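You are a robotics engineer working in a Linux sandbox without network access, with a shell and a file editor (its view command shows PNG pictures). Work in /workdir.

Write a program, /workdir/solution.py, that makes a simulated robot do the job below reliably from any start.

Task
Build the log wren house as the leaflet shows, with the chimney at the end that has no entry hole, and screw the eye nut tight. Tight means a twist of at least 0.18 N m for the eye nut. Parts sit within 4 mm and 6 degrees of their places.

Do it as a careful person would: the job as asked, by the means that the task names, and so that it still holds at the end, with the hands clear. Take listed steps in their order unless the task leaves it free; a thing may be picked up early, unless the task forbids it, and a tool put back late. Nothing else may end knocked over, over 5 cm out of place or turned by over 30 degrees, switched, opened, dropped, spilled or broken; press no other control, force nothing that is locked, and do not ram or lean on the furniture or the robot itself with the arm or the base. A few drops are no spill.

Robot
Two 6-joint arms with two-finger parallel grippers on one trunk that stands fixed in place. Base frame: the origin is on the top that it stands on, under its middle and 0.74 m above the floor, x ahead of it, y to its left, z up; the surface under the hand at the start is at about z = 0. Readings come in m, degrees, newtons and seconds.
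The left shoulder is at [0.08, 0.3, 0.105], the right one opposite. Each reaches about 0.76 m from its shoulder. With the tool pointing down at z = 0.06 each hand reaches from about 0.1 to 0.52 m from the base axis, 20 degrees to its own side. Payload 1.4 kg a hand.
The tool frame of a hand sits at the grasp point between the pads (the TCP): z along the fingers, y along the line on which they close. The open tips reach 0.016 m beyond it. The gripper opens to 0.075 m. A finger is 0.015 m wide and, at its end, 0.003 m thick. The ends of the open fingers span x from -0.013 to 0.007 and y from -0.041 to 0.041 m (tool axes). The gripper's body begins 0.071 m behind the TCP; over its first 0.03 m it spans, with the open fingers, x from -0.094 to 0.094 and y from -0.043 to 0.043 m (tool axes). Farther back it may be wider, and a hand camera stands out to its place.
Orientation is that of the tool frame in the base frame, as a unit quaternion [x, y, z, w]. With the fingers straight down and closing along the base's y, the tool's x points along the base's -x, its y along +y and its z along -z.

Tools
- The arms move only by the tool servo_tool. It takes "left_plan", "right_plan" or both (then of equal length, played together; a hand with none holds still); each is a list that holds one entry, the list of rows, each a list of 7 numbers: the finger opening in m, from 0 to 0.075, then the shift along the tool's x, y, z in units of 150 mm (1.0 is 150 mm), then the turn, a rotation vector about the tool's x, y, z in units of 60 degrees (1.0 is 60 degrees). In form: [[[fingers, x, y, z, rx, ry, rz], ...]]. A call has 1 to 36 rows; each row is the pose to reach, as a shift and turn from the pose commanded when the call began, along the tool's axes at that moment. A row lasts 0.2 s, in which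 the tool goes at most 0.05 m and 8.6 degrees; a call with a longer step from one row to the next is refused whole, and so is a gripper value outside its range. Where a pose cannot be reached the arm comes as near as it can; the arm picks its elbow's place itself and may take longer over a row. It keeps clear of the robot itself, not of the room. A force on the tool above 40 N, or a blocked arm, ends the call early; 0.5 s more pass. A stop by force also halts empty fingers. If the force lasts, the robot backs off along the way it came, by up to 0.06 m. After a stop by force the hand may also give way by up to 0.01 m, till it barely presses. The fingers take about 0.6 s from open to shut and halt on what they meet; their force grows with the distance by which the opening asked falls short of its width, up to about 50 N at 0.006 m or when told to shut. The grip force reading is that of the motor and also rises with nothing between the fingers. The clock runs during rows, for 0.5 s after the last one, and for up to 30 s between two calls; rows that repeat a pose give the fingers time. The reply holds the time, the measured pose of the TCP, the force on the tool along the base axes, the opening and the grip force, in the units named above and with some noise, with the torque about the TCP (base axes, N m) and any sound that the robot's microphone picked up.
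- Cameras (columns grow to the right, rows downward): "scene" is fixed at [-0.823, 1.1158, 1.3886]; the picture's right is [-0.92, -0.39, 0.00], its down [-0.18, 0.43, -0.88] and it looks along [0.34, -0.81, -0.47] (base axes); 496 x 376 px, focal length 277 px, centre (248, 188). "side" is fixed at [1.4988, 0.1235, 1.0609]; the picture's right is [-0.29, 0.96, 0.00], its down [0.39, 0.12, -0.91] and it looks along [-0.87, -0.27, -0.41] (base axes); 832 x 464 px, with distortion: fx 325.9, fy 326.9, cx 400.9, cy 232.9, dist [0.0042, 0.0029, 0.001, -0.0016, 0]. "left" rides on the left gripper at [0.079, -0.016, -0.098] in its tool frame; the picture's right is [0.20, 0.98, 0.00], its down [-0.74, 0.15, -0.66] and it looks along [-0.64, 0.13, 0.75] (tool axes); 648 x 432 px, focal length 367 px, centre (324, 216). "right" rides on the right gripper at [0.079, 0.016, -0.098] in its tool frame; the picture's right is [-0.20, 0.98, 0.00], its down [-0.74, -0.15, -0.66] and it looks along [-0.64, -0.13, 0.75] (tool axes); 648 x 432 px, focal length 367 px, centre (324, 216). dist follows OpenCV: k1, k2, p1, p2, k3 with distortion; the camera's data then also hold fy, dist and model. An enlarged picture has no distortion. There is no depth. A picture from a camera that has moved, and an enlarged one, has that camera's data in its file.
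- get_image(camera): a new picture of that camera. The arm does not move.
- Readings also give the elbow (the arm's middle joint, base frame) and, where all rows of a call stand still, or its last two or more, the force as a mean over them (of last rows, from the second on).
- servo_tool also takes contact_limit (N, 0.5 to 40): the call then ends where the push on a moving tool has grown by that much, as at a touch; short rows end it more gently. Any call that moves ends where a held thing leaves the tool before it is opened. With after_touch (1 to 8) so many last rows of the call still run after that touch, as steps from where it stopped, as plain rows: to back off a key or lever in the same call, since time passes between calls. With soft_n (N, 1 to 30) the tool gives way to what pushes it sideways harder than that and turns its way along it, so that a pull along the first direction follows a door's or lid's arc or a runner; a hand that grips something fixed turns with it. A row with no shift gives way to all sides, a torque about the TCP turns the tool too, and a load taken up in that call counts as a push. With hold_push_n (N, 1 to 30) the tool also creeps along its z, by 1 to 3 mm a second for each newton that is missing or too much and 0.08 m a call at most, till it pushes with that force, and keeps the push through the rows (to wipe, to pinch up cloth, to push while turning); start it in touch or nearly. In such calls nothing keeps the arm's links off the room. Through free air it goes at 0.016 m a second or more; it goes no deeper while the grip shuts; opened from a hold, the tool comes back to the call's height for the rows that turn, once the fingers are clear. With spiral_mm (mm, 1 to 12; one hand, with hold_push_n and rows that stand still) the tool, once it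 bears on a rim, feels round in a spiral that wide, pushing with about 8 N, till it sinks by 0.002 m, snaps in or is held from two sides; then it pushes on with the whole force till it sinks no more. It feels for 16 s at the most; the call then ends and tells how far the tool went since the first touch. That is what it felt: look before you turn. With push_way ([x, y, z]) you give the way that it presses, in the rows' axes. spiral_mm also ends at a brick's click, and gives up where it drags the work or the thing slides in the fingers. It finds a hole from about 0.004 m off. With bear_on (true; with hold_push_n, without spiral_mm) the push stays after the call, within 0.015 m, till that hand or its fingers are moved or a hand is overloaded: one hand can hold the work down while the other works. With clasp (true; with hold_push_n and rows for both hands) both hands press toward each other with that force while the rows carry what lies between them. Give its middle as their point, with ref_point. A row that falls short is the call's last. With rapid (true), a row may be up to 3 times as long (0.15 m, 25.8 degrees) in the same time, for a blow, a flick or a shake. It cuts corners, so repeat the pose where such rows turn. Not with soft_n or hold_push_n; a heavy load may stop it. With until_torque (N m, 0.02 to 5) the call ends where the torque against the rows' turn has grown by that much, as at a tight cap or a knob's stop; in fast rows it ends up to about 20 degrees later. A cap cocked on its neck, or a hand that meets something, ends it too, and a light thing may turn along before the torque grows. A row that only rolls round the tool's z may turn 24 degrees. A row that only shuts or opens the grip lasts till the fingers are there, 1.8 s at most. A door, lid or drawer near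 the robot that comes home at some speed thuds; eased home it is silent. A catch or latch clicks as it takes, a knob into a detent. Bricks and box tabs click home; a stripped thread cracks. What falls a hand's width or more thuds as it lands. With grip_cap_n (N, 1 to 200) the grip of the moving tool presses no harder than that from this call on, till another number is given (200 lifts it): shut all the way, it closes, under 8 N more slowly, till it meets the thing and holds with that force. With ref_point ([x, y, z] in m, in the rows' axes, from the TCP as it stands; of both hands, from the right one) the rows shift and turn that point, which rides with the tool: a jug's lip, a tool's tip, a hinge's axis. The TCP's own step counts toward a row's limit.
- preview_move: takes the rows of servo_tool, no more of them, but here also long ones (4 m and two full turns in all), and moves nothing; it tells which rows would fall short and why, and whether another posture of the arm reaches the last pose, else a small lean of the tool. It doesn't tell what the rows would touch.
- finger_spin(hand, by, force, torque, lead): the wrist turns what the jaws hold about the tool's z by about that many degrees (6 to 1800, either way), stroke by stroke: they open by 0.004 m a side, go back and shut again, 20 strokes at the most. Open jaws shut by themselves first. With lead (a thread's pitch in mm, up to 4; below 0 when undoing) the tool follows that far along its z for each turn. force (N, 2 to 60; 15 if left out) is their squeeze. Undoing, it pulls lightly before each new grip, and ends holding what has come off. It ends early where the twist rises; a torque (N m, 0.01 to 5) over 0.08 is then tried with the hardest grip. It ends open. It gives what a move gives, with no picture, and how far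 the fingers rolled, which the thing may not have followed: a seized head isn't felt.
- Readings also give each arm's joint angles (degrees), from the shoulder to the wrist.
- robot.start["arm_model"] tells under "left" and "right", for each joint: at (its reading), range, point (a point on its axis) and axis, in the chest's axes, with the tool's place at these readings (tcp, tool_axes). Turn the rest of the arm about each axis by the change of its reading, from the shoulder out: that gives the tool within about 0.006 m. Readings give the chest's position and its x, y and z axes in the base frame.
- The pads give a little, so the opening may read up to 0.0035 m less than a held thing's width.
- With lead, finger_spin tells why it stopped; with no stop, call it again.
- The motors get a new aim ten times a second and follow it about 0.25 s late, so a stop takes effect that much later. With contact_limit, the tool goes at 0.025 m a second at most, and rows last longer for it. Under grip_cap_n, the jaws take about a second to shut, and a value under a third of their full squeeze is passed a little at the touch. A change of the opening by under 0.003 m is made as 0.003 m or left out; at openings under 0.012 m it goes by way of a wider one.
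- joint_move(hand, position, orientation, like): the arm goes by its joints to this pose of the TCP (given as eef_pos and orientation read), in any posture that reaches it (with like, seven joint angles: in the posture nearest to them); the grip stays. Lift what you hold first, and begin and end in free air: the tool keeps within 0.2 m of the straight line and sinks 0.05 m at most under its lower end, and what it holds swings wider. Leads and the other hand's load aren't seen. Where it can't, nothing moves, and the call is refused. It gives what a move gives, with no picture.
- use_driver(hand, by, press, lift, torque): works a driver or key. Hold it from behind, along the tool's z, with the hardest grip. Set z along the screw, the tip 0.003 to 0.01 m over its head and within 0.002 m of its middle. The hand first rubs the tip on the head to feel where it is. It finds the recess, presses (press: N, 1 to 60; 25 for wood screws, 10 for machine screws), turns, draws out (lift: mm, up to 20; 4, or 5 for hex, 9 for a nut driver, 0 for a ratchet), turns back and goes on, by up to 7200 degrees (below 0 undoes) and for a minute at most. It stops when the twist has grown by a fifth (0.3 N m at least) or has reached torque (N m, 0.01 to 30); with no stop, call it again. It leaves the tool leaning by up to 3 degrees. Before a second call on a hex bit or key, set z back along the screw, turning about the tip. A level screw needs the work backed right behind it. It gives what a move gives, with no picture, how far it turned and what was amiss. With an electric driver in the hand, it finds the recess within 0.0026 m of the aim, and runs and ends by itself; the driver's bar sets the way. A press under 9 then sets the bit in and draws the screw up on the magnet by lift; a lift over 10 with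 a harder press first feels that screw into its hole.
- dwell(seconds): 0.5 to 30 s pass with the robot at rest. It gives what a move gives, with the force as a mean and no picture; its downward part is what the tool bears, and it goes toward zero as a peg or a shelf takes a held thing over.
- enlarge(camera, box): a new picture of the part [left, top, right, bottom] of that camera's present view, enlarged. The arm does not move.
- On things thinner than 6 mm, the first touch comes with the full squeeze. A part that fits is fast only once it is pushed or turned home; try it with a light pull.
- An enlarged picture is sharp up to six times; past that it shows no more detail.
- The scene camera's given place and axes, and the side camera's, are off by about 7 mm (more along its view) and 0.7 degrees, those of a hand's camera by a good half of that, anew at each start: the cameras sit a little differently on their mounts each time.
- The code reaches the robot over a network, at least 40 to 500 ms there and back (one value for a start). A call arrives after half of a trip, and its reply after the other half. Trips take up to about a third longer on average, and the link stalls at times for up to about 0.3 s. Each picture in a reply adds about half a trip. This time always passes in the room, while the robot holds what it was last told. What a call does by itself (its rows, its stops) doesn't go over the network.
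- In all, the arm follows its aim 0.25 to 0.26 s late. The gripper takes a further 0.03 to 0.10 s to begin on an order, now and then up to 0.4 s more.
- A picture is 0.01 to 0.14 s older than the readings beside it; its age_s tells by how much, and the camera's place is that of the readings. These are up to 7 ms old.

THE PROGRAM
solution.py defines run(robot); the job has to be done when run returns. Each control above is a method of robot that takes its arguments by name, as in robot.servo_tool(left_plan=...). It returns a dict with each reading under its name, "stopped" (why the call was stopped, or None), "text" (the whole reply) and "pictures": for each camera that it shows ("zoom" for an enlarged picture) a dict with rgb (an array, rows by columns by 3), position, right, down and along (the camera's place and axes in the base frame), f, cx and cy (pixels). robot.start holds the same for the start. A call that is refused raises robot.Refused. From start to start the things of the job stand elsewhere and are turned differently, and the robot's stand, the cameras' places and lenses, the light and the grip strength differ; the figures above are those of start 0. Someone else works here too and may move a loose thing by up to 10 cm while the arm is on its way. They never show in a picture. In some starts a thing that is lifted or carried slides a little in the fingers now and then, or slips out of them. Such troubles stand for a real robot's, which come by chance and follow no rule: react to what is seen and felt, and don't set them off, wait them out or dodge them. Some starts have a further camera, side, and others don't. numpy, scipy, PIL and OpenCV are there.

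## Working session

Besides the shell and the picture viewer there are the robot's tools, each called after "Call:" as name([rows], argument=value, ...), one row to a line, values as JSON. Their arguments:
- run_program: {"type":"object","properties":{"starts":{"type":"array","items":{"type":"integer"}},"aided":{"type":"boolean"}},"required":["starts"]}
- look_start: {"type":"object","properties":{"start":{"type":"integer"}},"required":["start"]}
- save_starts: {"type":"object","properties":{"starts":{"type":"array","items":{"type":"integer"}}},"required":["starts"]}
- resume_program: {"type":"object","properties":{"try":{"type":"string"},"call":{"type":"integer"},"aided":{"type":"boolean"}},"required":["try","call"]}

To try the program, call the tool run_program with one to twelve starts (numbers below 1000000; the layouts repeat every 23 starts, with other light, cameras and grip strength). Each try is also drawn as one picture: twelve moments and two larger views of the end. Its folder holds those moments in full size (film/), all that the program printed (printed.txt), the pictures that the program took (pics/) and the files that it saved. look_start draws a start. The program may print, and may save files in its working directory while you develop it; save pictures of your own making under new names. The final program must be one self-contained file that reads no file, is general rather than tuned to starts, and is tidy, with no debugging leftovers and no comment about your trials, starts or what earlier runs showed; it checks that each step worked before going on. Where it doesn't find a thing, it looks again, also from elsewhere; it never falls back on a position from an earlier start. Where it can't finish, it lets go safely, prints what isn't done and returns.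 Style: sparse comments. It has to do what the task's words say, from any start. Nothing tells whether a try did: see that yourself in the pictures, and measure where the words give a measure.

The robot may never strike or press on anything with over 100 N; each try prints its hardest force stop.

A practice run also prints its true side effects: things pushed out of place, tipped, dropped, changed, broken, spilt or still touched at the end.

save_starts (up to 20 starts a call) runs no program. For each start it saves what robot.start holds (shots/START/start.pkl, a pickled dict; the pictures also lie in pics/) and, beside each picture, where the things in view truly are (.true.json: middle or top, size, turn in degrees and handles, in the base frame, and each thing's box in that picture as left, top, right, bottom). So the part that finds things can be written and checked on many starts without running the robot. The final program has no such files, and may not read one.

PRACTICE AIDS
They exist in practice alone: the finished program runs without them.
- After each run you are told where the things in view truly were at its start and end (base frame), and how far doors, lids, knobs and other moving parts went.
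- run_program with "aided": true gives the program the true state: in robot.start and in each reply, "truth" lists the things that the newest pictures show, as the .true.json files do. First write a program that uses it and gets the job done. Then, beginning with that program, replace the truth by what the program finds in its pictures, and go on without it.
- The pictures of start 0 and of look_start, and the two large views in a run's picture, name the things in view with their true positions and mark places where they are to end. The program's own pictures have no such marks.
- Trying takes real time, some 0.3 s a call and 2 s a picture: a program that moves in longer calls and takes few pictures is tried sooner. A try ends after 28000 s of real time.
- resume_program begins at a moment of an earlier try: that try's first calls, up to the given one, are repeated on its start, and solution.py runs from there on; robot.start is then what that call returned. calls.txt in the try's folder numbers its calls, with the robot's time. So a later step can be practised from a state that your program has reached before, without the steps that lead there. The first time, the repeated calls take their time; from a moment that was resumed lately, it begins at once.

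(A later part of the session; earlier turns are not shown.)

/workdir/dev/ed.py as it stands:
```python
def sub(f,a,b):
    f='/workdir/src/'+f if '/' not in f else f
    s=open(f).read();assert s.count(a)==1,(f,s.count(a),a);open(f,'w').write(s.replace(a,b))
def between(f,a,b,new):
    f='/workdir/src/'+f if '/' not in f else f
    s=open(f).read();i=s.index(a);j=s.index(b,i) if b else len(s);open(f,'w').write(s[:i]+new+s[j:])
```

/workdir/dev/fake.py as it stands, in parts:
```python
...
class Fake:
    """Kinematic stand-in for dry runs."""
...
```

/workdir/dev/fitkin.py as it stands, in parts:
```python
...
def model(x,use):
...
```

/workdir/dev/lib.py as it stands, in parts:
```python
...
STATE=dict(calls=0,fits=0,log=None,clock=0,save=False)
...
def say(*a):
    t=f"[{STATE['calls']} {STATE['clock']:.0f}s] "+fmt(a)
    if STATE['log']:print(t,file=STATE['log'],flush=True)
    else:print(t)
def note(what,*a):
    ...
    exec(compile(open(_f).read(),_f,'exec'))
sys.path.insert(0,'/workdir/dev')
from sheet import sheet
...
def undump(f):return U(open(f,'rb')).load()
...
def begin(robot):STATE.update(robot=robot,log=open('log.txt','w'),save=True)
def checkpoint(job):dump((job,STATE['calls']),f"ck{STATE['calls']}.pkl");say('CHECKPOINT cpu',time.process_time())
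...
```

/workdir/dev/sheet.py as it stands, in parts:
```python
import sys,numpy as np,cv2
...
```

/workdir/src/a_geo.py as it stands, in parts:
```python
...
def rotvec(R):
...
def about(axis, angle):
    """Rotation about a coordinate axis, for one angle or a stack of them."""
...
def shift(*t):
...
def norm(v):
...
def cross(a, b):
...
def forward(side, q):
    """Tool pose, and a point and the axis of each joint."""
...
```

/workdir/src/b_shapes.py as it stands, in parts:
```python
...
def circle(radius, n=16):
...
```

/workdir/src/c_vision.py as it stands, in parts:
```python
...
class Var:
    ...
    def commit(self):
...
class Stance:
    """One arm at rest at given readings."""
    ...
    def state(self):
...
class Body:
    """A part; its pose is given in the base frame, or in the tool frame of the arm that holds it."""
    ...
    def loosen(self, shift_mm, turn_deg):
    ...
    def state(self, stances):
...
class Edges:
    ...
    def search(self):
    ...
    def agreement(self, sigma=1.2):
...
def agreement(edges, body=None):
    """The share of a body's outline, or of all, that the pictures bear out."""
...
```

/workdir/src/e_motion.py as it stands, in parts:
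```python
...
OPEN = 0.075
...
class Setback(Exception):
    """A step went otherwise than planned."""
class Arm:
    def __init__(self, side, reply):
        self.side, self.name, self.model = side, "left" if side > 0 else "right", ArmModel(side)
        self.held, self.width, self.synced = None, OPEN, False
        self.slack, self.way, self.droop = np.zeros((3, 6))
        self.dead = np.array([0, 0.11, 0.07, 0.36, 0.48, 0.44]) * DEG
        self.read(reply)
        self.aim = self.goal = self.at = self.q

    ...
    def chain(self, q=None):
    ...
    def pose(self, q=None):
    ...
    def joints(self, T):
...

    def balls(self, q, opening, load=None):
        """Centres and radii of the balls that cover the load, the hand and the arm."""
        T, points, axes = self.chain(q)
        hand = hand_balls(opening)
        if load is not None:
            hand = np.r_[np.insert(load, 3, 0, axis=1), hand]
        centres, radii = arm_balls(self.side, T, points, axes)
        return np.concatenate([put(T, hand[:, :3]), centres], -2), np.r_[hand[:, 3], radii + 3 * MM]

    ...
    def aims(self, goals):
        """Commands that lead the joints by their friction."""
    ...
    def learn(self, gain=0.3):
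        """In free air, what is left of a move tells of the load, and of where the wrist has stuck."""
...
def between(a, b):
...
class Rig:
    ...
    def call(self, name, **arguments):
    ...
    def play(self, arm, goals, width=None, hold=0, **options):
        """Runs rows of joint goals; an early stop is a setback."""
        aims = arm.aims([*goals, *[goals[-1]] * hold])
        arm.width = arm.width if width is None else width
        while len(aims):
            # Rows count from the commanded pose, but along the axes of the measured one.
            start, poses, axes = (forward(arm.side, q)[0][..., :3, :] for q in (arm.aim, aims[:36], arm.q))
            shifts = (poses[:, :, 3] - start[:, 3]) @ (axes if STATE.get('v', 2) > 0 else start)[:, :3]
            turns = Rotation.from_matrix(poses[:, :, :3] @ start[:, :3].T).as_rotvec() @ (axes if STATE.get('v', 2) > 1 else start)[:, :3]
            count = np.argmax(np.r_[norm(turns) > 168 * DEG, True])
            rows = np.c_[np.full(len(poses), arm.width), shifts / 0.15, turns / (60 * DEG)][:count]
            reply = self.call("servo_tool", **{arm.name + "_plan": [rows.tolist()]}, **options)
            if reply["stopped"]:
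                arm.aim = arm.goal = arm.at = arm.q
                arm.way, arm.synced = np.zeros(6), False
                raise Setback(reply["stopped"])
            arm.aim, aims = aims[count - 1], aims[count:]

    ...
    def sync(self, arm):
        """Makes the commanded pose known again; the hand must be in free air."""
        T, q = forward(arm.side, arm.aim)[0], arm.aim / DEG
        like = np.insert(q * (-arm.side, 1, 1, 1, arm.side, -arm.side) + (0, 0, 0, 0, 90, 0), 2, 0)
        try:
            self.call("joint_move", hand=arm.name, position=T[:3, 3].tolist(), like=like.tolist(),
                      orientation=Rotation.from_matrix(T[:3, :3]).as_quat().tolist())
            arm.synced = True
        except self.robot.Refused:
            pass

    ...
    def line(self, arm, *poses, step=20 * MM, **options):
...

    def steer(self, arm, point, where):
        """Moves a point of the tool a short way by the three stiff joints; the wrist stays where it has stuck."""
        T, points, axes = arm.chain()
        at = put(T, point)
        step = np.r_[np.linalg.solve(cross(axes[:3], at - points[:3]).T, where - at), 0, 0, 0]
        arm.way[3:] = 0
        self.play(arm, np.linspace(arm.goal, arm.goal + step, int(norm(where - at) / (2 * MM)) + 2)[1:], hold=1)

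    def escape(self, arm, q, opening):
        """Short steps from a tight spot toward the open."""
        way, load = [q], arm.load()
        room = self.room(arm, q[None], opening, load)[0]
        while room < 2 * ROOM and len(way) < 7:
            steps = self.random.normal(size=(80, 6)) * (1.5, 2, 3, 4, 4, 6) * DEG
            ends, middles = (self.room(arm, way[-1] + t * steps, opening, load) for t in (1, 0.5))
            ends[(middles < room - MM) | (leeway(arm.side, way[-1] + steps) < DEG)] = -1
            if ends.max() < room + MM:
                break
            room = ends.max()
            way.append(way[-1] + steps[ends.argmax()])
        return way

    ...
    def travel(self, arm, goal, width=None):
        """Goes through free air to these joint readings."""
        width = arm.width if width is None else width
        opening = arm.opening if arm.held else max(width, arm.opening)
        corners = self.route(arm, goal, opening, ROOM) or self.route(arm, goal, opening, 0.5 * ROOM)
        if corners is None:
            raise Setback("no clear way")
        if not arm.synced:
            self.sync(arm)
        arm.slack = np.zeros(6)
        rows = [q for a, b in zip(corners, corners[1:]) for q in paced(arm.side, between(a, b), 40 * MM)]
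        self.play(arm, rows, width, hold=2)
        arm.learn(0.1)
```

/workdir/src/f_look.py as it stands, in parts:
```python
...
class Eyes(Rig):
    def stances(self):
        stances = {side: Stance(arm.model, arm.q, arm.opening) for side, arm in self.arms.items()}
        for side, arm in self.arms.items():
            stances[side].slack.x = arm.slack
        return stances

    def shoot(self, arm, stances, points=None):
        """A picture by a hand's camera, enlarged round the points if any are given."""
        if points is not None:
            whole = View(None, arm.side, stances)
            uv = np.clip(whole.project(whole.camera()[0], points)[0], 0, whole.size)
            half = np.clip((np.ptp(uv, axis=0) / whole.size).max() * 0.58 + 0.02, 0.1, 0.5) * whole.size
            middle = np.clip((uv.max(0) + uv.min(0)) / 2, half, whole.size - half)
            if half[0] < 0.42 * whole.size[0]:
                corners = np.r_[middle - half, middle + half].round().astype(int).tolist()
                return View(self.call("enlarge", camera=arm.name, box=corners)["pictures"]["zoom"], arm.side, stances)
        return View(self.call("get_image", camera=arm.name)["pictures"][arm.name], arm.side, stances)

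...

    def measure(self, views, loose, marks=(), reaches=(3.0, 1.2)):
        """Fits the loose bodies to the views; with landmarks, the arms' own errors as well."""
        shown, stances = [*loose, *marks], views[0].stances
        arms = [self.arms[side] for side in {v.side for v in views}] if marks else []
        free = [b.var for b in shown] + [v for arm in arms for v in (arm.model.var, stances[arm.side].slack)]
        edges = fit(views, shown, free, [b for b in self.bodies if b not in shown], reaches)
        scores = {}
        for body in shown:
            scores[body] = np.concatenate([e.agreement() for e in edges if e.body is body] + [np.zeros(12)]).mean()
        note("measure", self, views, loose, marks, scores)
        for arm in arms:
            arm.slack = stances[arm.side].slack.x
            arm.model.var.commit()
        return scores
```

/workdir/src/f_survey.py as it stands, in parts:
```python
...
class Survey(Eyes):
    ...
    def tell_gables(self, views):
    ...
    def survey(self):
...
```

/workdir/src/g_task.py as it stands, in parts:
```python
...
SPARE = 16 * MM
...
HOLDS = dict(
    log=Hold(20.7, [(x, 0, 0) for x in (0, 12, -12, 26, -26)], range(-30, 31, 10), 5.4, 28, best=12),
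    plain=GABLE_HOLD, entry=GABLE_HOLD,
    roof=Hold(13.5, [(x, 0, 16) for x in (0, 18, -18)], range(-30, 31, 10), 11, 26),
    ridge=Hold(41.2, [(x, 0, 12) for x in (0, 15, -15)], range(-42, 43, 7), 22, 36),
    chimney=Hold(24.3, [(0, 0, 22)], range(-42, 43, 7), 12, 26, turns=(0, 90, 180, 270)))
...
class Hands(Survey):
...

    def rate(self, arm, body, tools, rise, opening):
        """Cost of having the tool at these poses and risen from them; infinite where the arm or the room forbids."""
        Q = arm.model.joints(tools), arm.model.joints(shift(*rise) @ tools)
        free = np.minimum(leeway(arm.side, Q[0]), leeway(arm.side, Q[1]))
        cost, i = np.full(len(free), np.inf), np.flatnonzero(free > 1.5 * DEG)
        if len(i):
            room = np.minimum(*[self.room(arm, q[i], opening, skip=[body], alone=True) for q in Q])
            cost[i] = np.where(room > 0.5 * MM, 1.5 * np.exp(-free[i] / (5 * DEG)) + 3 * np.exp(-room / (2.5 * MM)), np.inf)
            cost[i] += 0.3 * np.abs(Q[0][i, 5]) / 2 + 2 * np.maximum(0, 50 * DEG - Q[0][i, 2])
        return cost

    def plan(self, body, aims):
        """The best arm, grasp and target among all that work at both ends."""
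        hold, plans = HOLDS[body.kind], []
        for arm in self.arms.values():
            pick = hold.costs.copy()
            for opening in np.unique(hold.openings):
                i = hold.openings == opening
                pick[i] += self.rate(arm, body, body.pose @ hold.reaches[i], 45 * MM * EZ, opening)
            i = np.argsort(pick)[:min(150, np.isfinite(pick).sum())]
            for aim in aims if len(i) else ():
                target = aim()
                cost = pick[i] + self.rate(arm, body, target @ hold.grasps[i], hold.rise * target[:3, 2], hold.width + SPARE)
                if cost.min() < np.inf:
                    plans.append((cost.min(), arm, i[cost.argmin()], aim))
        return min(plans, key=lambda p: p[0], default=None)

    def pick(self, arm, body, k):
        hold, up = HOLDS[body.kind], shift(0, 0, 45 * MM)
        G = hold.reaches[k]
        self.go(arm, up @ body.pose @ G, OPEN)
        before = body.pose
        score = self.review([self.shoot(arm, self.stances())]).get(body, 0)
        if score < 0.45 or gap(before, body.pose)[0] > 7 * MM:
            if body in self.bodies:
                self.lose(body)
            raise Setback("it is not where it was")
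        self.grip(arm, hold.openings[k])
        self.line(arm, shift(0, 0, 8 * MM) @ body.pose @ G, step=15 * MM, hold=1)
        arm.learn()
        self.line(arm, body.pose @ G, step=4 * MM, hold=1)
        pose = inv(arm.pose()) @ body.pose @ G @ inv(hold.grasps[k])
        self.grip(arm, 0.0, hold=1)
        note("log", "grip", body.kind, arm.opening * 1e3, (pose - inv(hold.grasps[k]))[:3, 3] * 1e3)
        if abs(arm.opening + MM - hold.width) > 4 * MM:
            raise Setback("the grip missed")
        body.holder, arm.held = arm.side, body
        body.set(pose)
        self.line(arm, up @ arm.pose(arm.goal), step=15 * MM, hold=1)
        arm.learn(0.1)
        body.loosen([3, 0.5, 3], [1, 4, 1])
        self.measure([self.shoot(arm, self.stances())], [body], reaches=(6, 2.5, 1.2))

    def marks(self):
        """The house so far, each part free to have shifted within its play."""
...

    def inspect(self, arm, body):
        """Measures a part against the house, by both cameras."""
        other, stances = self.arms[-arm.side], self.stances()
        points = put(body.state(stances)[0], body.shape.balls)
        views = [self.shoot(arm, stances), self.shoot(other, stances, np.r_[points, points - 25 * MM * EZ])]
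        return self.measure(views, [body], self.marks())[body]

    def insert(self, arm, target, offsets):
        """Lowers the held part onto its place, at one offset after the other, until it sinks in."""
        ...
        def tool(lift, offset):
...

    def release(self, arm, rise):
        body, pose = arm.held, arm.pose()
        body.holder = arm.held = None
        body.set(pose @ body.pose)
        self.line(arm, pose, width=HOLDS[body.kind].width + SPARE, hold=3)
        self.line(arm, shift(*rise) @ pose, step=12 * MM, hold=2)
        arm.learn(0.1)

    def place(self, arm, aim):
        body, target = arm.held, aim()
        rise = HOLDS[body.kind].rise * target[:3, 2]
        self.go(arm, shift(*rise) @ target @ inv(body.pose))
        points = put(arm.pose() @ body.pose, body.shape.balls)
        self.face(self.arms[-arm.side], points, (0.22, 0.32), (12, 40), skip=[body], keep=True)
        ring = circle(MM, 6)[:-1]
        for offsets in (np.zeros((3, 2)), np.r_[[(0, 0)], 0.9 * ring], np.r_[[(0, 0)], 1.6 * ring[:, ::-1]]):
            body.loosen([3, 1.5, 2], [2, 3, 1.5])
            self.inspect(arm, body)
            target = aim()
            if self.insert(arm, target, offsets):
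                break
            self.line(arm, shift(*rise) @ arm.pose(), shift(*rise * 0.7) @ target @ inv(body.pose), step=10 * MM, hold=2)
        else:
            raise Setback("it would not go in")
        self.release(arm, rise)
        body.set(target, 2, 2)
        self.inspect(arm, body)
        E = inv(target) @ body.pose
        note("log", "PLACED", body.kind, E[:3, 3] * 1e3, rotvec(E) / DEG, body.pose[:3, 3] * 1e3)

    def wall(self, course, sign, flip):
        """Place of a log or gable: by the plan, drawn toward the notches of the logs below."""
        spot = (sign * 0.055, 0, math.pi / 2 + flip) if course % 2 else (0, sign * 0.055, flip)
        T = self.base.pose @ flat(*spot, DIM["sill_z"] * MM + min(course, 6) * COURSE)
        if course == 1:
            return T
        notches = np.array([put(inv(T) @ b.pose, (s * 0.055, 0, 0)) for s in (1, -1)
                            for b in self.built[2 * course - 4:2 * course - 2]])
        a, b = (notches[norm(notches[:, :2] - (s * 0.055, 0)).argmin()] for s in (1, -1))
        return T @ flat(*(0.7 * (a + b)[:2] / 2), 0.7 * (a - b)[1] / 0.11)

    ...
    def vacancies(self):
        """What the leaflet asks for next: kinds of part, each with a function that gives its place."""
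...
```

```bash
cd /workdir; cp -r src /tmp/src_bak1; cat > /tmp/e1.py <<'EOF'
import sys;sys.path.insert(0,'/workdir/dev')
from ed import *
between('e_motion.py','            # Rows count from the commanded','            reply = self.call("servo_tool"','''            steps = inv(forward(arm.side, arm.aim)[0]) @ forward(arm.side, aims[:36])[0]
            turns = Rotation.from_matrix(steps[:, :3, :3]).as_rotvec()
            count = np.argmax(np.r_[norm(turns) > 168 * DEG, True])
            rows = np.c_[np.full(len(steps), arm.width), steps[:, :3, 3] / 0.15, turns / (60 * DEG)][:count]
''')
sub('e_motion.py','arm.way, arm.synced = np.zeros(6), False','arm.way = np.zeros(6)')
sub('e_motion.py','self.held, self.width, self.synced = None, OPEN, False','self.held, self.width = None, OPEN')
sub('e_motion.py','            arm.synced = True\n','')
sub('e_motion.py','''        if not arm.synced:
            self.sync(arm)
''','''        self.sync(arm)
''')
between('e_motion.py','    def steer(self','    def escape(','''    def steer(self, arm, point, *spots):
        """Takes a point of the tool a short way through the spots; the wrist stays where it has stuck."""
        at = put(arm.pose(), point)
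        way = np.array([at, *spots])
        fine = np.concatenate([np.linspace(a, b, int(norm(b - a) / (2 * MM)) + 2)[1:] for a, b in zip(way, way[1:])])
        arm.way[3:] = 0
        self.play(arm, arm.goal + arm.stiff_steps(arm.q, point, fine - at), hold=1)

''')
sub('e_motion.py','''    def balls(self, q, opening, load=None):''','''    def stiff_steps(self, q, point, shifts):
        """Turns of the three stiff joints that shift a point of the tool."""
        T, points, axes = self.chain(q)
        return shifts @ np.linalg.inv(cross(axes[:3], put(T, point) - points[:3])) @ np.eye(3, 6)

    def balls(self, q, opening, load=None):''')
between('f_look.py','    def stances(self):','    def shoot(','''    def stances(self, slack=0.1):
        stances = {side: Stance(arm.model, arm.q, arm.opening, slack) for side, arm in self.arms.items()}
        for side, arm in self.arms.items():
            stances[side].slack.x = arm.slack
        return stances

''')
between('f_look.py','    def measure(',None,'''    def measure(self, views, loose, marks=(), reaches=(3.0, 1.2), learn=True):
        """Fits the loose bodies to the views; with landmarks, the arms' own errors as well."""
        shown, stances = [*loose, *marks], views[0].stances
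        arms = [self.arms[side] for side in {v.side for v in views}] if marks else []
        free = [b.var for b in shown] + [stances[arm.side].slack for arm in arms] + [arm.model.var for arm in arms if learn]
        edges = fit(views, shown, free, [b for b in self.bodies if b not in shown], reaches)
        scores = {b: agreement(edges, b) for b in shown}
        note("measure", self, views, loose, marks, scores)
        for arm in arms if learn else ():
            arm.slack = stances[arm.side].slack.x
            arm.model.var.commit()
        return scores
''')
sub('g_task.py','''            cost[i] = np.where(room > 0.5 * MM, 1.5 * np.exp(-free[i] / (5 * DEG)) + 3 * np.exp(-room / (2.5 * MM)), np.inf)
            cost[i] += 0.3 * np.abs(Q[0][i, 5]) / 2 + 2 * np.maximum(0, 50 * DEG - Q[0][i, 2])''','''            strain = 1.5 * np.exp(-free[i] / (5 * DEG)) + 0.15 * np.abs(Q[0][i, 5]) + 2 * np.maximum(0, 55 * DEG - Q[0][i, 2])
            cost[i] = np.where(room > 0.5 * MM, care * strain + 3 * np.exp(-room / (2.5 * MM)), np.inf)''')
sub('g_task.py','def rate(self, arm, body, tools, rise, opening):','def rate(self, arm, body, tools, rise, opening, care=1):')
sub('g_task.py','hold.rise * target[:3, 2], hold.width + SPARE)','hold.rise * target[:3, 2], hold.width + SPARE, 2)')
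sub('g_task.py','gap(before, body.pose)[0] > 7 * MM','gap(before, body.pose)[0] > 9 * MM')
sub('g_task.py','body.loosen([3, 0.5, 3], [1, 4, 1])','body.loosen([3, 0.5, 3], [0.5, 4, 1])')
between('g_task.py','    def inspect(','    def release(','''    def inspect(self, arm, body, touching=False):
        """Where both cameras show a part to be among those of the house, and how sure that is."""
        other, stances = self.arms[-arm.side], self.stances(0.35 if touching else 0.1)
        points = put(body.state(stances)[0], body.shape.balls)
        views = [self.shoot(arm, stances), self.shoot(other, stances, np.r_[points, points - 25 * MM * EZ])]
        score = self.measure(views, [body], self.marks(), (5, 2.5, 1.2), learn=not touching)[body]
        return body.state(stances)[0], score

    def lower(self, arm, target):
        """Lowers the held part onto a place; tells whether the hand has sunk as if the part went in."""
        body, up = arm.held, target[:3, 2]
        engage, point = HOLDS[body.kind].engage, body.pose[:3, 3]

        def error():
            return put(inv(target) @ arm.pose(), point)

        rim = arm.joints(target @ shift(0, 0, engage) @ inv(body.pose))
        self.line(arm, arm.pose(rim + arm.stiff_steps(rim, point, 5 * MM * up)), step=8 * MM, hold=1)
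        e0 = error()
        self.steer(arm, point, target[:3, 3] + (engage + 1.5 * MM) * up)
        e1 = error()
        miss = np.where(np.abs(e1) > 0.4 * MM, 0.4 * e1, e1) * (1, 1, 0)
        self.steer(arm, point, *put(target, miss + np.outer([engage, engage - 8 * MM], EZ)))
        note("log", "  peck", e0 * 1e3, e1 * 1e3, error() * 1e3, rotvec(inv(target) @ arm.pose() @ body.pose) / DEG, (arm.q - arm.goal) / DEG)
        if error()[2] > engage - 2.5 * MM:
            return False
        if engage > 6 * MM:
            self.line(arm, target @ shift(*error()[:2], -3 * MM) @ inv(body.pose), step=4 * MM, hold=1)
            note("log", "  down", error() * 1e3)
        return True

    def misfit(self, body, T, target):
        """How far the worst end of a part at T is from its place, with height counted doubly."""
        ends = np.outer((1, -1), EX) * min(0.055, body.shape.high[0])
        miss = put(inv(target) @ T, ends) - ends
        note("log", "  misfit", miss.ravel() * 1e3, rotvec(inv(target) @ T) / DEG)
        return max(np.abs(miss * (1, 1, 2)).max(), gap(T, target)[1] / DEG * 0.7 * MM)

''')
between('g_task.py','        ring = circle(MM, 6)[:-1]','    def wall(','''        for attempt in range(14):
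            body.loosen([3, 1.5, 2], [0.5, 3, 1.5])
            self.inspect(arm, body)
            offset = min(attempt // 2 * 0.45, 1.6) * MM * about(2, 2.4 * attempt)[0]
            if self.lower(arm, aim() @ shift(offset)):
                body.loosen([2, 1.5, 2], [1, 3, 1.5])
                if self.misfit(body, self.inspect(arm, body, touching=True)[0], aim()) < 3.6 * MM:
                    break
            hover = shift(*0.7 * rise) @ aim() @ inv(body.pose)
            self.line(arm, shift(*0.7 * rise) @ arm.pose(), hover, step=8 * MM, hold=2)
            arm.learn(0.1)
        else:
            raise Setback("it would not go in")
        self.release(arm, rise)
        body.set(aim(), 2, 2)
        T, score = self.inspect(arm, body)
        note("log", "PLACED", body.kind, attempt, score, body.pose[:3, 3] * 1e3)
        if self.misfit(body, T, aim()) > 3.6 * MM or score < 0.4:
            raise Setback("it does not sit")

''')
EOF
python /tmp/e1.py; cat > dev/mech.py <<'EOF'
from lib import *
def build(job,n):
    fails=0
    while len(job.built)<n:
        W=job.vacancies();P=[]
        L=[b for b in job.bodies if b.kind in [k for k,_ in W] and b not in job.built]
        L.sort(key=lambda b:(b.pose[2,3]<.02 or b.kind!='log',b.pose[1,3]<0,norm(b.pose[:2,3]-job.base.pose[:2,3])))
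        for b in L:
            p=job.plan(b,[a for k,a in W if k==b.kind])
            if p:break
        else:say('no plan for',[(b.kind,b.pose[:2,3]) for b in L]);return
        c,arm,k,aim=p;G=HOLDS[b.kind].reaches[k];say('PLAN',len(job.built),b.kind,b.pose[:3,3],c,arm.name,inv(G)[:3,3]*1e3,'lean',math.acos(-G[2,2])/DEG,'roll',math.asin(G[2,1])/DEG,aim()[:3,3]*1e3,arm.model.joints(aim()@HOLDS[b.kind].grasps[k])/DEG)
        job.robot.shut=HOLDS[b.kind].width-.002
        try:job.pick(arm,b,k)
        except Setback as e:
            say('SETBACK',e);fails+=1
            if fails>3 or arm.held:raise
            job.line(arm,shift(0,0,.03)@arm.pose(),width=.04)
            job.search(b.pose[:3,3],2);continue
        try:job.place(arm,aim)
        except Setback as e:
            say('SETBACK',e);fails+=1
            if fails>3 or arm.held:raise
            continue
        job.built.append(b)
        if STATE['save']:checkpoint(job)
if __name__=='__main__':
    from fake import Fake
    for s in sys.argv[1:]:
        job=Hands(Fake());j,V=undump(f'/tmp/boot{s}.pkl')
        for k in job.arms:job.arms[k].model=j.arms[k].model
        job.bodies,job.base,job.cleats,job.table=j.bodies,j.base,j.cleats,j.table
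        job.fixtures+=[Body("easel", b.pose) for b in job.bodies if b.kind == "leaflet"];job.tell_gables(V)
        job.measure=lambda v,l,*a,**k:{b:1 for b in l};job.review=lambda v:{b:1 for b in job.bodies};job.misfit=lambda *a:0
        build(job,16);say(time.process_time())
EOF
ls /tmp/boot*.pkl; python dev/mech.py 13 2>&1 | grep -v -E "peck|down|grip|PLACED" | tail -22
```

```text
/tmp/boot0.pkl
/tmp/boot10.pkl
/tmp/boot13.pkl
/tmp/boot2.pkl
/tmp/boot4.pkl
/tmp/boot7.pkl
[0 0s] holes [-20.01  17.12]
[0 0s] PLAN 0 log [0.34 0.21 0.01] 2.83 left [-11.   0.   7.] lean 0.00 roll 0.00 [281.06  24.81  27.9 ] [-54.28  27.15  91.37  63.29   1.72  36.53]
[22 27s] PLAN 1 log [0.28 0.21 0.01] 3.26 left [-11.   0.   7.] lean 0.00 roll 0.00 [391.06  24.65  27.9 ] [-43.11  44.88  62.64  74.29   1.71  47.71]
[46 59s] PLAN 2 log [0.38 0.22 0.01] 2.22 left [-11.   0.   7.] lean 0.00 roll 0.00 [336.14  79.73  39.2 ] [-35.66  26.89  89.31  65.73   1.53 -34.84]
[68 86s] PLAN 3 log [0.18 0.17 0.01] 2.77 right [-10.82   0.     9.08] lean 10.00 roll 0.00 [335.98 -30.27  39.2 ] [43.61 23.89 92.16 55.63 -3.77 42.3 ]
[94 127s] PLAN 4 log [0.43 0.25 0.01] 2.33 left [-11.   0.   7.] lean 0.00 roll 0.00 [281.06  24.81  50.5 ] [-54.26  26.06  87.72  68.02   1.72  36.56]
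[120 165s] PLAN 5 log [0.52 0.2  0.01] 3.95 left [-10.82   0.     9.08] lean 10.00 roll 0.00 [391.06  24.65  50.5 ] [-40.12  36.68  70.27  68.31  -6.06  50.22]
[144 198s] PLAN 6 log [ 0.21 -0.11  0.01] 2.25 right [-11.   0.   7.] lean 0.00 roll 0.00 [335.98 -30.27  61.8 ] [40.56 30.44 78.34 70.27  3.24 39.61]
[170 237s] PLAN 7 log [ 0.33 -0.16  0.01] 3.74 right [-10.28   0.    11.1 ] lean 20.00 roll 0.00 [336.14  79.73  61.8 ] [ 56.5   37.66  65.68  64.12 -13.48  54.05]
[197 281s] PLAN 8 log [ 0.38 -0.2   0.01] 2.72 right [-11.   0.   7.] lean 0.00 roll 0.00 [281.06  24.81  73.1 ] [ 57.86  32.88  71.69  74.3    3.3  -33.08]
[219 311s] PLAN 9 log [ 0.44 -0.18  0.01] 3.75 right [-10.28   0.    11.1 ] lean 20.00 roll 0.00 [391.06  24.65  73.1 ] [ 41.2   34.28  69.01  61.72  17.98 -47.85]
[241 339s] PLAN 10 log [ 0.11 -0.11  0.01] 2.92 right [-11.   0.   7.] lean 0.00 roll 0.00 [335.98 -30.27  84.4 ] [40.53 30.18 73.59 75.28  3.24 39.59]
[265 373s] PLAN 11 log [ 0.49 -0.21  0.01] 6.70 right [12.28 -0.   11.1 ] lean 20.00 roll 0.00 [336.14  79.73  84.4 ] [  66.5    28.84   81.14   60.49  -15.19 -115.63]
[292 421s] PLAN 12 plain [ 0.55  0.01 -0.  ] 2.61 right [18.55  0.   50.4 ] lean 42.00 roll 0.00 [391.06  24.65  84.4 ] [ 33.68  19.87  83.55  48.2   36.71 -48.8 ]
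[314 450s] PLAN 13 entry [ 0.63  0.35 -0.  ] 2.56 left [18.55  0.   50.4 ] lean 42.00 roll 0.00 [281.06  24.81  84.4 ] [-38.56  -3.98 111.47  44.86 -30.34  43.59]
[340 491s] PLAN 14 roof [ 0.24  0.37 -0.  ] 0.41 left [ 1.  0. 23.] lean 0.00 roll 0.00 [336.13  73.19 118.65] [-20.54  13.16  94.56  60.48 -31.3  -23.81]
[363 519s] PLAN 15 roof [ 0.25 -0.34 -0.  ] 0.39 right [ 1.  0. 23.] lean 0.00 roll 0.00 [335.99 -23.73 118.65] [26.84 13.71 93.8  53.34 33.79 30.97]
[388 553s] 31.48
```

```bash
cd /workdir; cat > solution.py <<'EOF'
import sys;sys.path.insert(0,'/workdir/dev')
from mech import *
def run(robot):
    begin(robot)
    try:
        job=Hands(robot);job.survey();checkpoint(job);build(job,16)
    except Exception: say(traceback.format_exc())
EOF
```

```text
(no output)
```

Call:
run_program(starts=[0,2,4,13])

```text
start 0: the program ran to its end; ended at 472 s after 278 calls; force stops 1, the hardest at 44 N; side effects: wh log10 is still touched; picture: runs/026_start0/film.png
truly, at the start (base frame, m): notched log middle [0.189, 0.142, 0.011], turned -93.0 degrees; notched log middle [0.239, 0.179, 0.011], turned -84.0 degrees; notched log middle [0.314, 0.175, 0.011], turned -80.0 degrees; notched log middle [0.379, 0.177, 0.011], turned -89.0 degrees; notched log middle [0.04, -0.159, 0.011], turned 167.0 degrees; notched log middle [0.425, 0.161, 0.011], turned -89.0 degrees; notched log middle [0.561, 0.18, 0.011], turned -112.0 degrees; notched log middle [0.287, -0.218, 0.011], turned -91.0 degrees; notched log middle [0.481, -0.257, 0.011], turned -84.0 degrees; notched log middle [0.33, -0.219, 0.011], turned -91.0 degrees; notched log middle [0.381, -0.23, 0.011], turned -87.0 degrees; notched log middle [0.43, -0.223, 0.011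], turned -90.0 degrees; entry gable middle [0.476, 0.365, 0.035], turned 8.0 degrees; plain gable middle [0.523, -0.056, 0.035], turned 87.0 degrees; roof board middle [0.282, 0.341, 0.011], turned -90.0 degrees; roof board middle [0.274, -0.387, 0.011], turned -85.0 degrees
truly, at the end (base frame, m): notched log middle [0.337, -0.083, 0.039], turned 180.0 degrees; notched log middle [0.283, -0.028, 0.05], turned -91.0 degrees; notched log middle [0.282, -0.027, 0.027], turned -90.0 degrees; notched log middle [0.338, 0.027, 0.039], turned 0.0 degrees; notched log middle [0.04, -0.159, 0.011], turned 167.0 degrees; notched log middle [0.392, -0.027, 0.028], turned -90.0 degrees; notched log middle [0.561, 0.18, 0.011], turned -112.0 degrees; notched log middle [0.287, -0.218, 0.011], turned -91.0 degrees; notched log middle [0.481, -0.257, 0.011], turned -84.0 degrees; notched log middle [0.279, -0.029, 0.072], turned -89.0 degrees; notched log middle [0.381, -0.23, 0.011], turned -87.0 degrees; notched log middle [0.43, -0.223, 0.011], turned -90.0 degrees; entry gable middle [0.476, 0.365, 0.035], turned 8.0 degrees; plain gable middle [0.523, -0.056, 0.035], turned 87.0 degrees; roof board middle [0.282, 0.341, 0.011], turned -90.0 degrees; roof board middle [0.274, -0.387, 0.011], turned -85.0 degrees

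start 2: the program ran to its end; ended at 125 s after 56 calls; force stops 0; side effects: none; picture: runs/026_start2/film.png
truly, at the start (base frame, m): notched log middle [0.163, 0.134, 0.011], turned 90.0 degrees; notched log middle [0.207, 0.133, 0.011], turned -86.0 degrees; notched log middle [0.28, 0.175, 0.011], turned -109.0 degrees; notched log middle [0.353, 0.168, 0.011], turned -89.0 degrees; notched log middle [0.099, -0.14, 0.011], turned -20.0 degrees; notched log middle [0.419, 0.16, 0.011], turned -96.0 degrees; notched log middle [0.516, 0.02, 0.011], turned 96.0 degrees; notched log middle [0.207, -0.283, 0.011], turned 81.0 degrees; notched log middle [0.494, -0.161, 0.011], turned -101.0 degrees; notched log middle [0.308, -0.215, 0.011], turned -90.0 degrees; notched log middle [0.374, -0.207, 0.011], turned -94.0 degrees; notched log middle [0.421, -0.223, 0.011], turned -88.0 degrees; entry gable middle [0.528, 0.283, 0.035], turned 64.0 degrees; plain gable middle [0.588, 0.103, 0.035], turned 78.0 degrees; roof board middle [0.373, 0.326, 0.011], turned -90.0 degrees; roof board middle [0.385, -0.387, 0.011], turned -86.0 degrees
truly, at the end (base frame, m): notched log middle [0.163, 0.134, 0.011], turned 90.0 degrees; notched log middle [0.207, 0.133, 0.011], turned -86.0 degrees; notched log middle [0.28, 0.175, 0.011], turned -109.0 degrees; notched log middle [0.353, 0.168, 0.011], turned -89.0 degrees; notched log middle [0.099, -0.14, 0.011], turned -20.0 degrees; notched log middle [0.419, 0.16, 0.011], turned -96.0 degrees; notched log middle [0.516, 0.02, 0.011], turned 96.0 degrees; notched log middle [0.207, -0.283, 0.011], turned 81.0 degrees; notched log middle [0.494, -0.161, 0.011], turned -101.0 degrees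; notched log middle [0.308, -0.215, 0.011], turned -90.0 degrees; notched log middle [0.374, -0.207, 0.011], turned -94.0 degrees; notched log middle [0.421, -0.223, 0.011], turned -88.0 degrees; entry gable middle [0.528, 0.283, 0.035], turned 64.0 degrees; plain gable middle [0.588, 0.103, 0.035], turned 78.0 degrees; roof board middle [0.373, 0.326, 0.011], turned -90.0 degrees; roof board middle [0.385, -0.387, 0.011], turned -86.0 degrees

start 4: the program ran to its end; ended at 692 s after 432 calls; force stops 1, the hardest at 50 N; side effects: wh log5 is still touched; picture: runs/026_start4/film.png
truly, at the start (base frame, m): notched log middle [0.107, 0.134, 0.011], turned -110.0 degrees; notched log middle [0.259, 0.187, 0.011], turned -73.0 degrees; notched log middle [0.33, 0.18, 0.011], turned -84.0 degrees; notched log middle [0.386, 0.176, 0.011], turned -94.0 degrees; notched log middle [0.148, -0.169, 0.011], turned -74.0 degrees; notched log middle [0.441, 0.192, 0.011], turned -94.0 degrees; notched log middle [0.528, 0.234, 0.011], turned -89.0 degrees; notched log middle [0.245, -0.234, 0.011], turned -64.0 degrees; notched log middle [0.505, -0.22, 0.011], turned 96.0 degrees; notched log middle [0.32, -0.226, 0.011], turned -93.0 degrees; notched log middle [0.37, -0.23, 0.011], turned -96.0 degrees; notched log middle [0.438, -0.217, 0.011], turned -94.0 degrees; entry gable middle [0.611, 0.298, 0.035], turned -78.0 degrees; plain gable middle [0.505, -0.005, 0.035], turned -77.0 degrees; roof board middle [0.22, 0.341, 0.011], turned 89.0 degrees; roof board middle [0.301, -0.387, 0.011], turned -85.0 degrees
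truly, at the end (base frame, m): notched log middle [0.28, -0.021, 0.05], turned -90.0 degrees; notched log middle [0.334, 0.033, 0.039], turned -1.0 degrees; notched log middle [0.279, -0.023, 0.027], turned -90.0 degrees; notched log middle [0.389, -0.024, 0.027], turned -90.0 degrees; notched log middle [0.329, -0.08, 0.088], turned 179.0 degrees; notched log middle [0.335, -0.077, 0.038], turned -1.0 degrees; notched log middle [0.384, -0.022, 0.055], turned -95.0 degrees; notched log middle [0.35, -0.044, 0.075], turned 4.0 degrees; notched log middle [0.505, -0.22, 0.011], turned 96.0 degrees; notched log middle [0.324, -0.074, 0.066], turned 178.0 degrees; notched log middle [0.334, 0.034, 0.065], turned 179.0 degrees; notched log middle [0.158, -0.023, 0.026], turned -91.0 degrees; entry gable middle [0.611, 0.298, 0.035], turned -78.0 degrees; plain gable middle [0.505, -0.005, 0.035], turned -77.0 degrees; roof board middle [0.22, 0.341, 0.011], turned 89.0 degrees; roof board middle [0.301, -0.387, 0.011], turned -85.0 degrees

start 13: the program ran to its end; ended at 569 s after 365 calls; force stops 0; side effects: wh log10 is still touched; picture: runs/026_start13/film.png
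truly, at the start (base frame, m): notched log middle [0.174, 0.175, 0.011], turned -102.0 degrees; notched log middle [0.283, 0.212, 0.011], turned -93.0 degrees; notched log middle [0.334, 0.206, 0.011], turned -95.0 degrees; notched log middle [0.38, 0.219, 0.011], turned -90.0 degrees; notched log middle [0.106, -0.106, 0.011], turned 111.0 degrees; notched log middle [0.433, 0.249, 0.011], turned 93.0 degrees; notched log middle [0.513, 0.198, 0.011], turned -94.0 degrees; notched log middle [0.213, -0.106, 0.011], turned -83.0 degrees; notched log middle [0.49, -0.205, 0.011], turned -94.0 degrees; notched log middle [0.329, -0.162, 0.011], turned -87.0 degrees; notched log middle [0.382, -0.197, 0.011], turned -95.0 degrees; notched log middle [0.439, -0.182, 0.011], turned -84.0 degrees; entry gable middle [0.632, 0.353, 0.035], turned -41.0 degrees; plain gable middle [0.547, 0.008, 0.035], turned 83.0 degrees; roof board middle [0.239, 0.371, 0.011], turned -89.0 degrees; roof board middle [0.254, -0.337, 0.011], turned -93.0 degrees
truly, at the end (base frame, m): notched log middle [0.336, -0.027, 0.039], turned 0.0 degrees; notched log middle [0.391, 0.026, 0.028], turned -90.0 degrees; notched log middle [0.281, 0.027, 0.028], turned -90.0 degrees; notched log middle [0.337, 0.083, 0.039], turned 0.0 degrees; notched log middle [0.106, -0.106, 0.011], turned 111.0 degrees; notched log middle [0.282, 0.029, 0.051], turned 90.0 degrees; notched log middle [0.392, 0.028, 0.051], turned 89.0 degrees; notched log middle [0.337, -0.026, 0.062], turned 180.0 degrees; notched log middle [0.49, -0.205, 0.011], turned -94.0 degrees; notched log middle [0.336, 0.084, 0.081], turned -180.0 degrees; notched log middle [0.382, -0.197, 0.011], turned -95.0 degrees; notched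 log middle [0.439, -0.182, 0.011], turned -84.0 degrees; entry gable middle [0.632, 0.353, 0.035], turned -41.0 degrees; plain gable middle [0.547, 0.008, 0.035], turned 83.0 degrees; roof board middle [0.239, 0.371, 0.011], turned -89.0 degrees; roof board middle [0.254, -0.337, 0.011], turned -93.0 degrees
```

```bash
cd /workdir; sed -n '/CHECKPOINT/,$p' runs/026_start13/log.txt | grep -v -E " fit |CHECKP|grip log" | cut -c1-230 | head -120
```

```text
[52 87s] PLAN 0 log [0.34 0.21 0.01] 2.76 left [-11.   0.   7.] lean 0.00 roll 0.00 [280.86  25.59  27.9 ] [-54.25  27.05  91.49  63.24   1.64  36.55]
[71 148s]   peck [-0.25 -0.53  9.59] [-0.17 -0.42  8.23] [ 0.39 -0.23 -0.69] [-0.66  0.76 -0.19] [-0.11 -0.48  0.08  0.12 -0.08  0.15]
[73 148s]   misfit [-0.39 -0.6  -0.31 -0.39 -0.01 -0.32] [-0.83 -0.   -0.31]
[77 152s] PLACED log 0 0.67 [280.6   26.28  27.54]
[77 152s]   misfit [-0.59 -0.65 -0.26 -0.59  0.02 -0.45] [-0.86 -0.1  -0.35]
[77 152s] PLAN 1 log [0.29 0.21 0.01] 3.73 left [-11.   0.   7.] lean 0.00 roll 0.00 [390.91  25.68  27.9 ] [-42.98  44.84  62.47  74.38   1.68  47.72]
[95 183s]   peck [-0.18  0.07  8.27] [1.07 1.43 6.7 ] [-0.8  -1.33  0.25] [ 0.37 -0.42  0.23] [-0.01  0.2  -0.48  0.27  0.06 -0.21]
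[97 183s]   misfit [-0.98 -0.62  0.95 -0.97 -0.96 -0.31] [ 0.51 -0.66  0.18]
[101 187s] PLACED log 0 0.77 [392.43  24.88  27.41]
[101 187s]   misfit [-1.1  -0.75 -0.43 -1.1  -0.84 -0.54] [ 0.18 -0.06  0.05]
[101 187s] PLAN 2 log [0.38 0.22 0.01] 2.31 left [-11.   0.   7.] lean 0.00 roll 0.00 [337.36  80.85  39.19] [-35.48  27.09  88.85  65.87   1.52 -34.17]
[117 211s]   peck [-0.05 -0.37  8.93] [ 0.22 -0.04  8.32] [-1.16  0.02 -0.1 ] [-0.49 -0.64 -0.02] [ 0.13 -0.32 -0.15  0.04  0.04  0.09]
[119 211s]   misfit [-1.05  0.19  0.89 -1.05  0.19 -0.13] [-0.49 -0.53 -0.  ]
[123 215s] PLACED log 0 0.79 [337.24  81.74  39.14]
[123 215s]   misfit [-0.81 -0.23 -0.06 -0.81 -0.47 -0.02] [-0.65  0.02  0.13]
[123 215s] PLAN 3 log [0.18 0.17 0.01] 2.53 right [-10.82   0.     9.08] lean 10.00 roll 0.00 [336.23 -28.61  39.2 ] [43.73 24.   91.98 55.78 -3.83 42.62]
[128 226s] LOST log [177.13 176.13  10.79]
[128 226s] SETBACK it is not where it was
[132 232s]   guess log (0, 0) 0.61 [234.58 205.17  10.55]
[132 232s]    settle log [0.43 0.62 0.53]
[132 232s]   guess log (0, 0) 0.61 [234.3  205.56  10.55]
[132 232s]    settle log [0.43 0.6  0.52]
[132 232s]   guess log (0, 0) 0.61 [236.53 213.06  10.55]
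[132 232s]    settle log [0.26 0.61 0.47]
[135 237s] PLAN 3 log [0.23 0.18 0.01] 2.97 left [-10.82   0.     9.08] lean 10.00 roll 0.00 [336.23 -28.61  39.2 ] [-49.7   36.47  72.86  65.54   9.08 -48.21]
[155 280s]   peck [ 0.44 -1.03  8.45] [-0.1  -1.    7.96] [-0.57  1.14  3.48] [-0.24 -0.32 -0.22] [ 0.09 -0.58 -0.25  0.41 -0.11  0.2 ]
[161 288s]   peck [0.18 0.14 8.96] [ 0.23 -1.1   7.54] [-1.04  0.37 -1.04] [-0.66 -0.46  0.27] [ 0.06  0.06 -0.29  0.17  0.12 -0.22]
[163 288s]   misfit [-1.24  0.55  0.28 -1.24 -0.23 -0.23] [-1.29 -0.27  0.41]
[167 292s] PLACED log 1 0.78 [335.89 -28.54  38.91]
[167 292s]   misfit [-1.03  0.45 -0.26 -1.03 -0.17 -0.35] [-1.51 -0.05  0.32]
[167 292s] PLAN 4 log [0.44 0.25 0.01] 2.52 left [-11.   0.   7.] lean 0.00 roll 0.00 [280.43  26.63  50.5 ] [-54.13  25.71  88.02  67.87   1.58  36.3 ]
[183 323s]   peck [0.69 1.   9.73] [-0.99 -0.19  7.36] [-0.37 -0.71  0.22] [ 0.47 -0.44  0.25] [ 0.01 -0.59  0.19 -0.16 -0.11 -0.13]
[185 323s]   misfit [-0.03 -0.77  0.78 -0.03 -1.26 -0.05] [ 0.38 -0.43  0.26]
[189 327s] PLACED log 0 0.72 [281.72  27.17  50.79]
[189 327s]   misfit [-0.03 -0.82  0.48 -0.03 -1.31  0.08] [-0.66 -0.21  0.25]
[189 327s] PLAN 5 log [0.52 0.2  0.01] 4.90 left [-25.   0.   7.] lean 0.00 roll 0.00 [390.65  26.79  50.49] [-41.56  41.51  63.02  77.08   1.62  48.84]
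[207 362s]   peck [-0.08 -0.26  9.16] [ 0.02 -0.34  8.35] [-0.22 -0.18 -0.73] [-0.64  0.51  0.09] [ 0.01 -0.35  0.09  0.04 -0.04 -0.07]
[209 362s]   misfit [-0.18 -0.37  0.05 -0.17 -0.43  1.1 ] [-0.51  0.55  0.03]
[213 366s] PLACED log 0 0.63 [390.6   26.82  50.5 ]
[213 366s]   misfit [-0.16 -0.45 -0.11 -0.16 -0.61  0.14] [-1.18  0.13  0.08]
[213 366s] PLAN 6 log [ 0.21 -0.11  0.01] 2.58 right [-11.   0.   7.] lean 0.00 roll 0.00 [336.27 -28.32  61.82] [40.69 30.76 77.77 70.55  3.22 39.32]
[233 402s]   peck [0.27 0.81 8.75] [ 0.5  -0.31  8.47] [ 0.54 -0.69  2.67] [ 0.39 -0.82 -0.01] [-0.02 -0.53 -0.38  0.66  0.25  0.02]
[235 402s]   misfit [ 0.42 -0.64  5.67  0.48 -0.6   2.18] [-0.34 -1.82 -0.02]
[241 411s]   peck [0.08 0.31 9.97] [1.02 0.87 7.77] [-0.31 -0.57 -0.82] [ 0.74 -0.81  0.08] [ 0.01 -0.21 -0.22  0.32 -0.01 -0.04]
[243 411s]   misfit [-0.4  -0.53  1.53 -0.39 -0.27  0.43] [ 0.24 -0.57 -0.13]
[247 415s] PLACED log 1 0.74 [336.62 -27.68  62.3 ]
[247 415s]   misfit [-0.31 -0.35  0.55 -0.31 -0.15  0.41] [-0.45 -0.07 -0.1 ]
[247 415s] PLAN 7 log [ 0.33 -0.16  0.01] 4.39 right [-24.61   0.    11.51] lean 10.00 roll 0.00 [337.03  82.06  61.78] [54.78 43.08 56.15 73.65 -4.87 53.25]
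[250 421s] LOST plain [549.46   0.3   -0.47]
[268 456s]   peck [-0.28  1.53  7.65] [0.36 0.28 7.5 ] [-1.01 -2.17  3.67] [0.07 0.12 0.25] [-0.05 -0.31 -0.37  0.04 -0.12 -0.16]
[274 464s]   peck [0.31 0.93 9.7 ] [-0.62 -0.65  7.62] [0.79 0.89 2.24] [ 0.78 -0.65  0.  ] [-0.07 -0.2  -0.77  1.05  0.1  -0.02]
[276 464s]   misfit [ 1.12  0.25  4.54  1.12 -0.07  3.88] [ 1.03 -0.34  0.17]
[282 473s]   peck [ 1.43 -0.25  8.96] [-1.31 -0.57  9.63] [0.26 0.77 1.83] [ 0.44 -0.73 -0.14] [-0.06 -0.51 -0.41  0.55  0.35  0.01]
[284 473s]   misfit [0.7  0.78 4.74 0.71 0.93 3.32] [ 0.7  -0.74 -0.07]
[290 482s]   peck [0.76 1.07 7.84] [0.55 0.78 6.53] [-1.51 -0.88  3.26] [-0.05 -0.09 -0.12] [-0.13 -0.55  0.3  -0.16  0.1   0.01]
[296 490s]   peck [0.92 1.13 8.81] [-0.86  0.63  9.04] [-1.48 -2.12  2.13] [ 0.13  0.05 -0.16] [-0.02 -0.57 -0.19 -0.04 -0.14  0.2 ]
[298 490s]   misfit [-2.27 -1.99  4.14 -2.26 -1.98  5.19] [-0.6   0.55 -0.  ]
[304 499s]   peck [ 0.6  -0.43  8.82] [0.38 1.48 6.89] [-0.3  -0.38  3.29] [ 0.4  -0.11 -0.07] [ 0.07 -0.35 -0.37  0.41 -0.15  0.1 ]
[310 506s]   peck [-0.04  0.24  8.87] [0.91 0.96 6.96] [-0.65 -1.54  2.91] [ 0.13 -0.01 -0.02] [ 0.06 -0.44 -0.14 -0.   -0.08  0.08]
[316 514s]   peck [0.12 0.59 9.35] [0.47 0.91 6.33] [-0.65 -1.31  3.09] [0.25 0.06 0.07] [ 0.05 -0.43 -0.17  0.11 -0.2   0.02]
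[322 522s]   peck [-0.25  1.06  9.56] [-0.62 -0.5   9.52] [1.01 0.85 2.28] [ 0.89 -0.48  0.02] [-0.04 -0.45 -0.72  1.02 -0.12  0.05]
[324 522s]   misfit [1.6  0.69 5.05 1.6  1.01 4.77] [ 1.44 -0.15 -0.16]
[330 531s]   peck [1.2  0.53 9.49] [-1.09 -0.9   9.27] [1.81 0.88 1.81] [ 0.65 -0.68 -0.11] [ 0.1  -0.69 -0.13  0.66  0.16  0.18]
[332 531s]   misfit [-0.68  0.87  5.1  -0.67  1.06  3.79] [ 0.96 -0.68 -0.1 ]
[338 540s]   peck [0.77 0.42 9.53] [0.52 1.22 6.41] [-0.87  0.14  0.52] [ 0.23 -0.22 -0.23] [-0.09 -0.74  0.87 -0.46  0.03  0.13]
[340 540s]   misfit [-0.2   0.73  1.87 -0.2   1.49  1.59] [ 0.14 -0.15 -0.39]
[346 548s]   peck [0.11 1.23 8.94] [-1.78 -2.21 10.  ] [0.26 0.63 2.77] [ 0.59 -0.09 -0.11] [-0.01 -0.74 -0.26  0.31 -0.29  0.16]
[348 548s]   misfit [ 0.67 -0.55  4.94  0.67 -0.21  4.73] [ 0.4  -0.11 -0.18]
[354 557s]   peck [1.28 0.54 8.95] [-1.73 -2.56  9.51] [1.55 0.71 1.81] [ 0.43 -0.95  0.11] [-0.01 -0.45 -0.46  0.63  0.54 -0.15]
[356 557s]   misfit [-0.04  2.09  5.3  -0.03  1.61  3.61] [ 0.63 -0.88  0.26]
[362 566s]   peck [0.27 0.42 9.61] [-0.24  0.44  8.26] [0.08 0.66 2.89] [ 0.51 -0.44  0.11] [-0.1  -0.64 -0.28  0.6   0.09 -0.17]
[364 566s]   misfit [1.86 1.07 5.46 1.86 0.96 4.92] [ 0.24 -0.28  0.06]
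[365 569s] SETBACK it would not go in
[365 569s] Traceback (most recent call last):
  File "solution.py", line 6, in run
    job=Hands(robot);job.survey();checkpoint(job);build(job,16)
                                                  ~~~~~^^^^^^^^
  File "/workdir/dev/mech.py", line 20, in build
    try:job.place(arm,aim)
        ~~~~~~~~~^^^^^^^^^
  File "/workdir/src/g_task.py", line 171, in place
    raise Setback("it would not go in")
lib.Setback: it would not go in
```

```bash
cd /workdir; tail -40 runs/026_start2/log.txt | cut -c1-220
```

```text
[52 86s]    settle log [0.68 0.51]
[52 86s]   guess log (0, 0) 1.22 [ 206.49 -284.17   10.55]
[52 86s]    settle log [0.77 0.48]
[52 86s]   guess chimney (0, 0) 3.76 [134.1    7.81   0.  ]
[52 86s]    settle chimney [0.84]
[52 86s]   guess nut (103, 0) 4.02 [189.62 -22.96  12.5 ]
[52 86s]    settle nut [0.75]
[52 86s] adjusted [0.79 0.83 0.89 0.84 0.86 0.85 0.83 0.78 0.82 0.81 0.84 0.79 0.79 0.83 0.81 0.79 0.84 0.76 0.8  0.85 0.76]
[52 86s]   guess leaflet (0, 0) 0.63 [641.24  28.29   0.  ]
[52 86s]    settle leaflet [0.72 0.6 ]
[52 86s] holes [-12.95  12.78]
[52 86s] CHECKPOINT cpu 31.42
[52 86s] PLAN 0 log [0.52 0.02 0.01] 5.15 left [-23.43   0.    15.89] lean 20.00 roll 0.00 [390.4  -25.46  27.9 ] [-41.99  31.96  82.92  48.33 -15.13  47.72]
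[56 125s]  fit plain 0.37 d=[ 0.84  3.88 -0.07] [ 0.08  0.09 -0.51] ridge 0.69 d=[-5.24 -4.3   0.11] [ 0.02 -0.02 -0.26] |0.44 0.63 0.56 0.63
[56 125s] LOST log [518.4   15.34  10.86]
[56 125s] SETBACK it is not where it was
[56 125s] Traceback (most recent call last):
  File "/workdir/dev/mech.py", line 14, in build
    try:job.pick(arm,b,k)
        ~~~~~~~~^^^^^^^^^
  File "/workdir/src/g_task.py", line 83, in pick
    raise Setback("it is not where it was")
lib.Setback: it is not where it was

During handling of the above exception, another exception occurred:

Traceback (most recent call last):
  File "solution.py", line 6, in run
    job=Hands(robot);job.survey();checkpoint(job);build(job,16)
                                                  ~~~~~^^^^^^^^
  File "/workdir/dev/mech.py", line 18, in build
    job.line(arm,shift(0,0,.03)@arm.pose(),width=.04)
    ~~~~~~~~^^^^^^^^^^^^^^^^^^^^^^^^^^^^^^^^^^^^^^^^^
  File "/workdir/src/e_motion.py", line 182, in line
    self.play(arm, self.track(arm, poses, step), **options)
                   ~~~~~~~~~~^^^^^^^^^^^^^^^^^^
  File "/workdir/src/e_motion.py", line 176, in track
    raise Setback("a straight move is out of reach")
lib.Setback: a straight move is out of reach
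```

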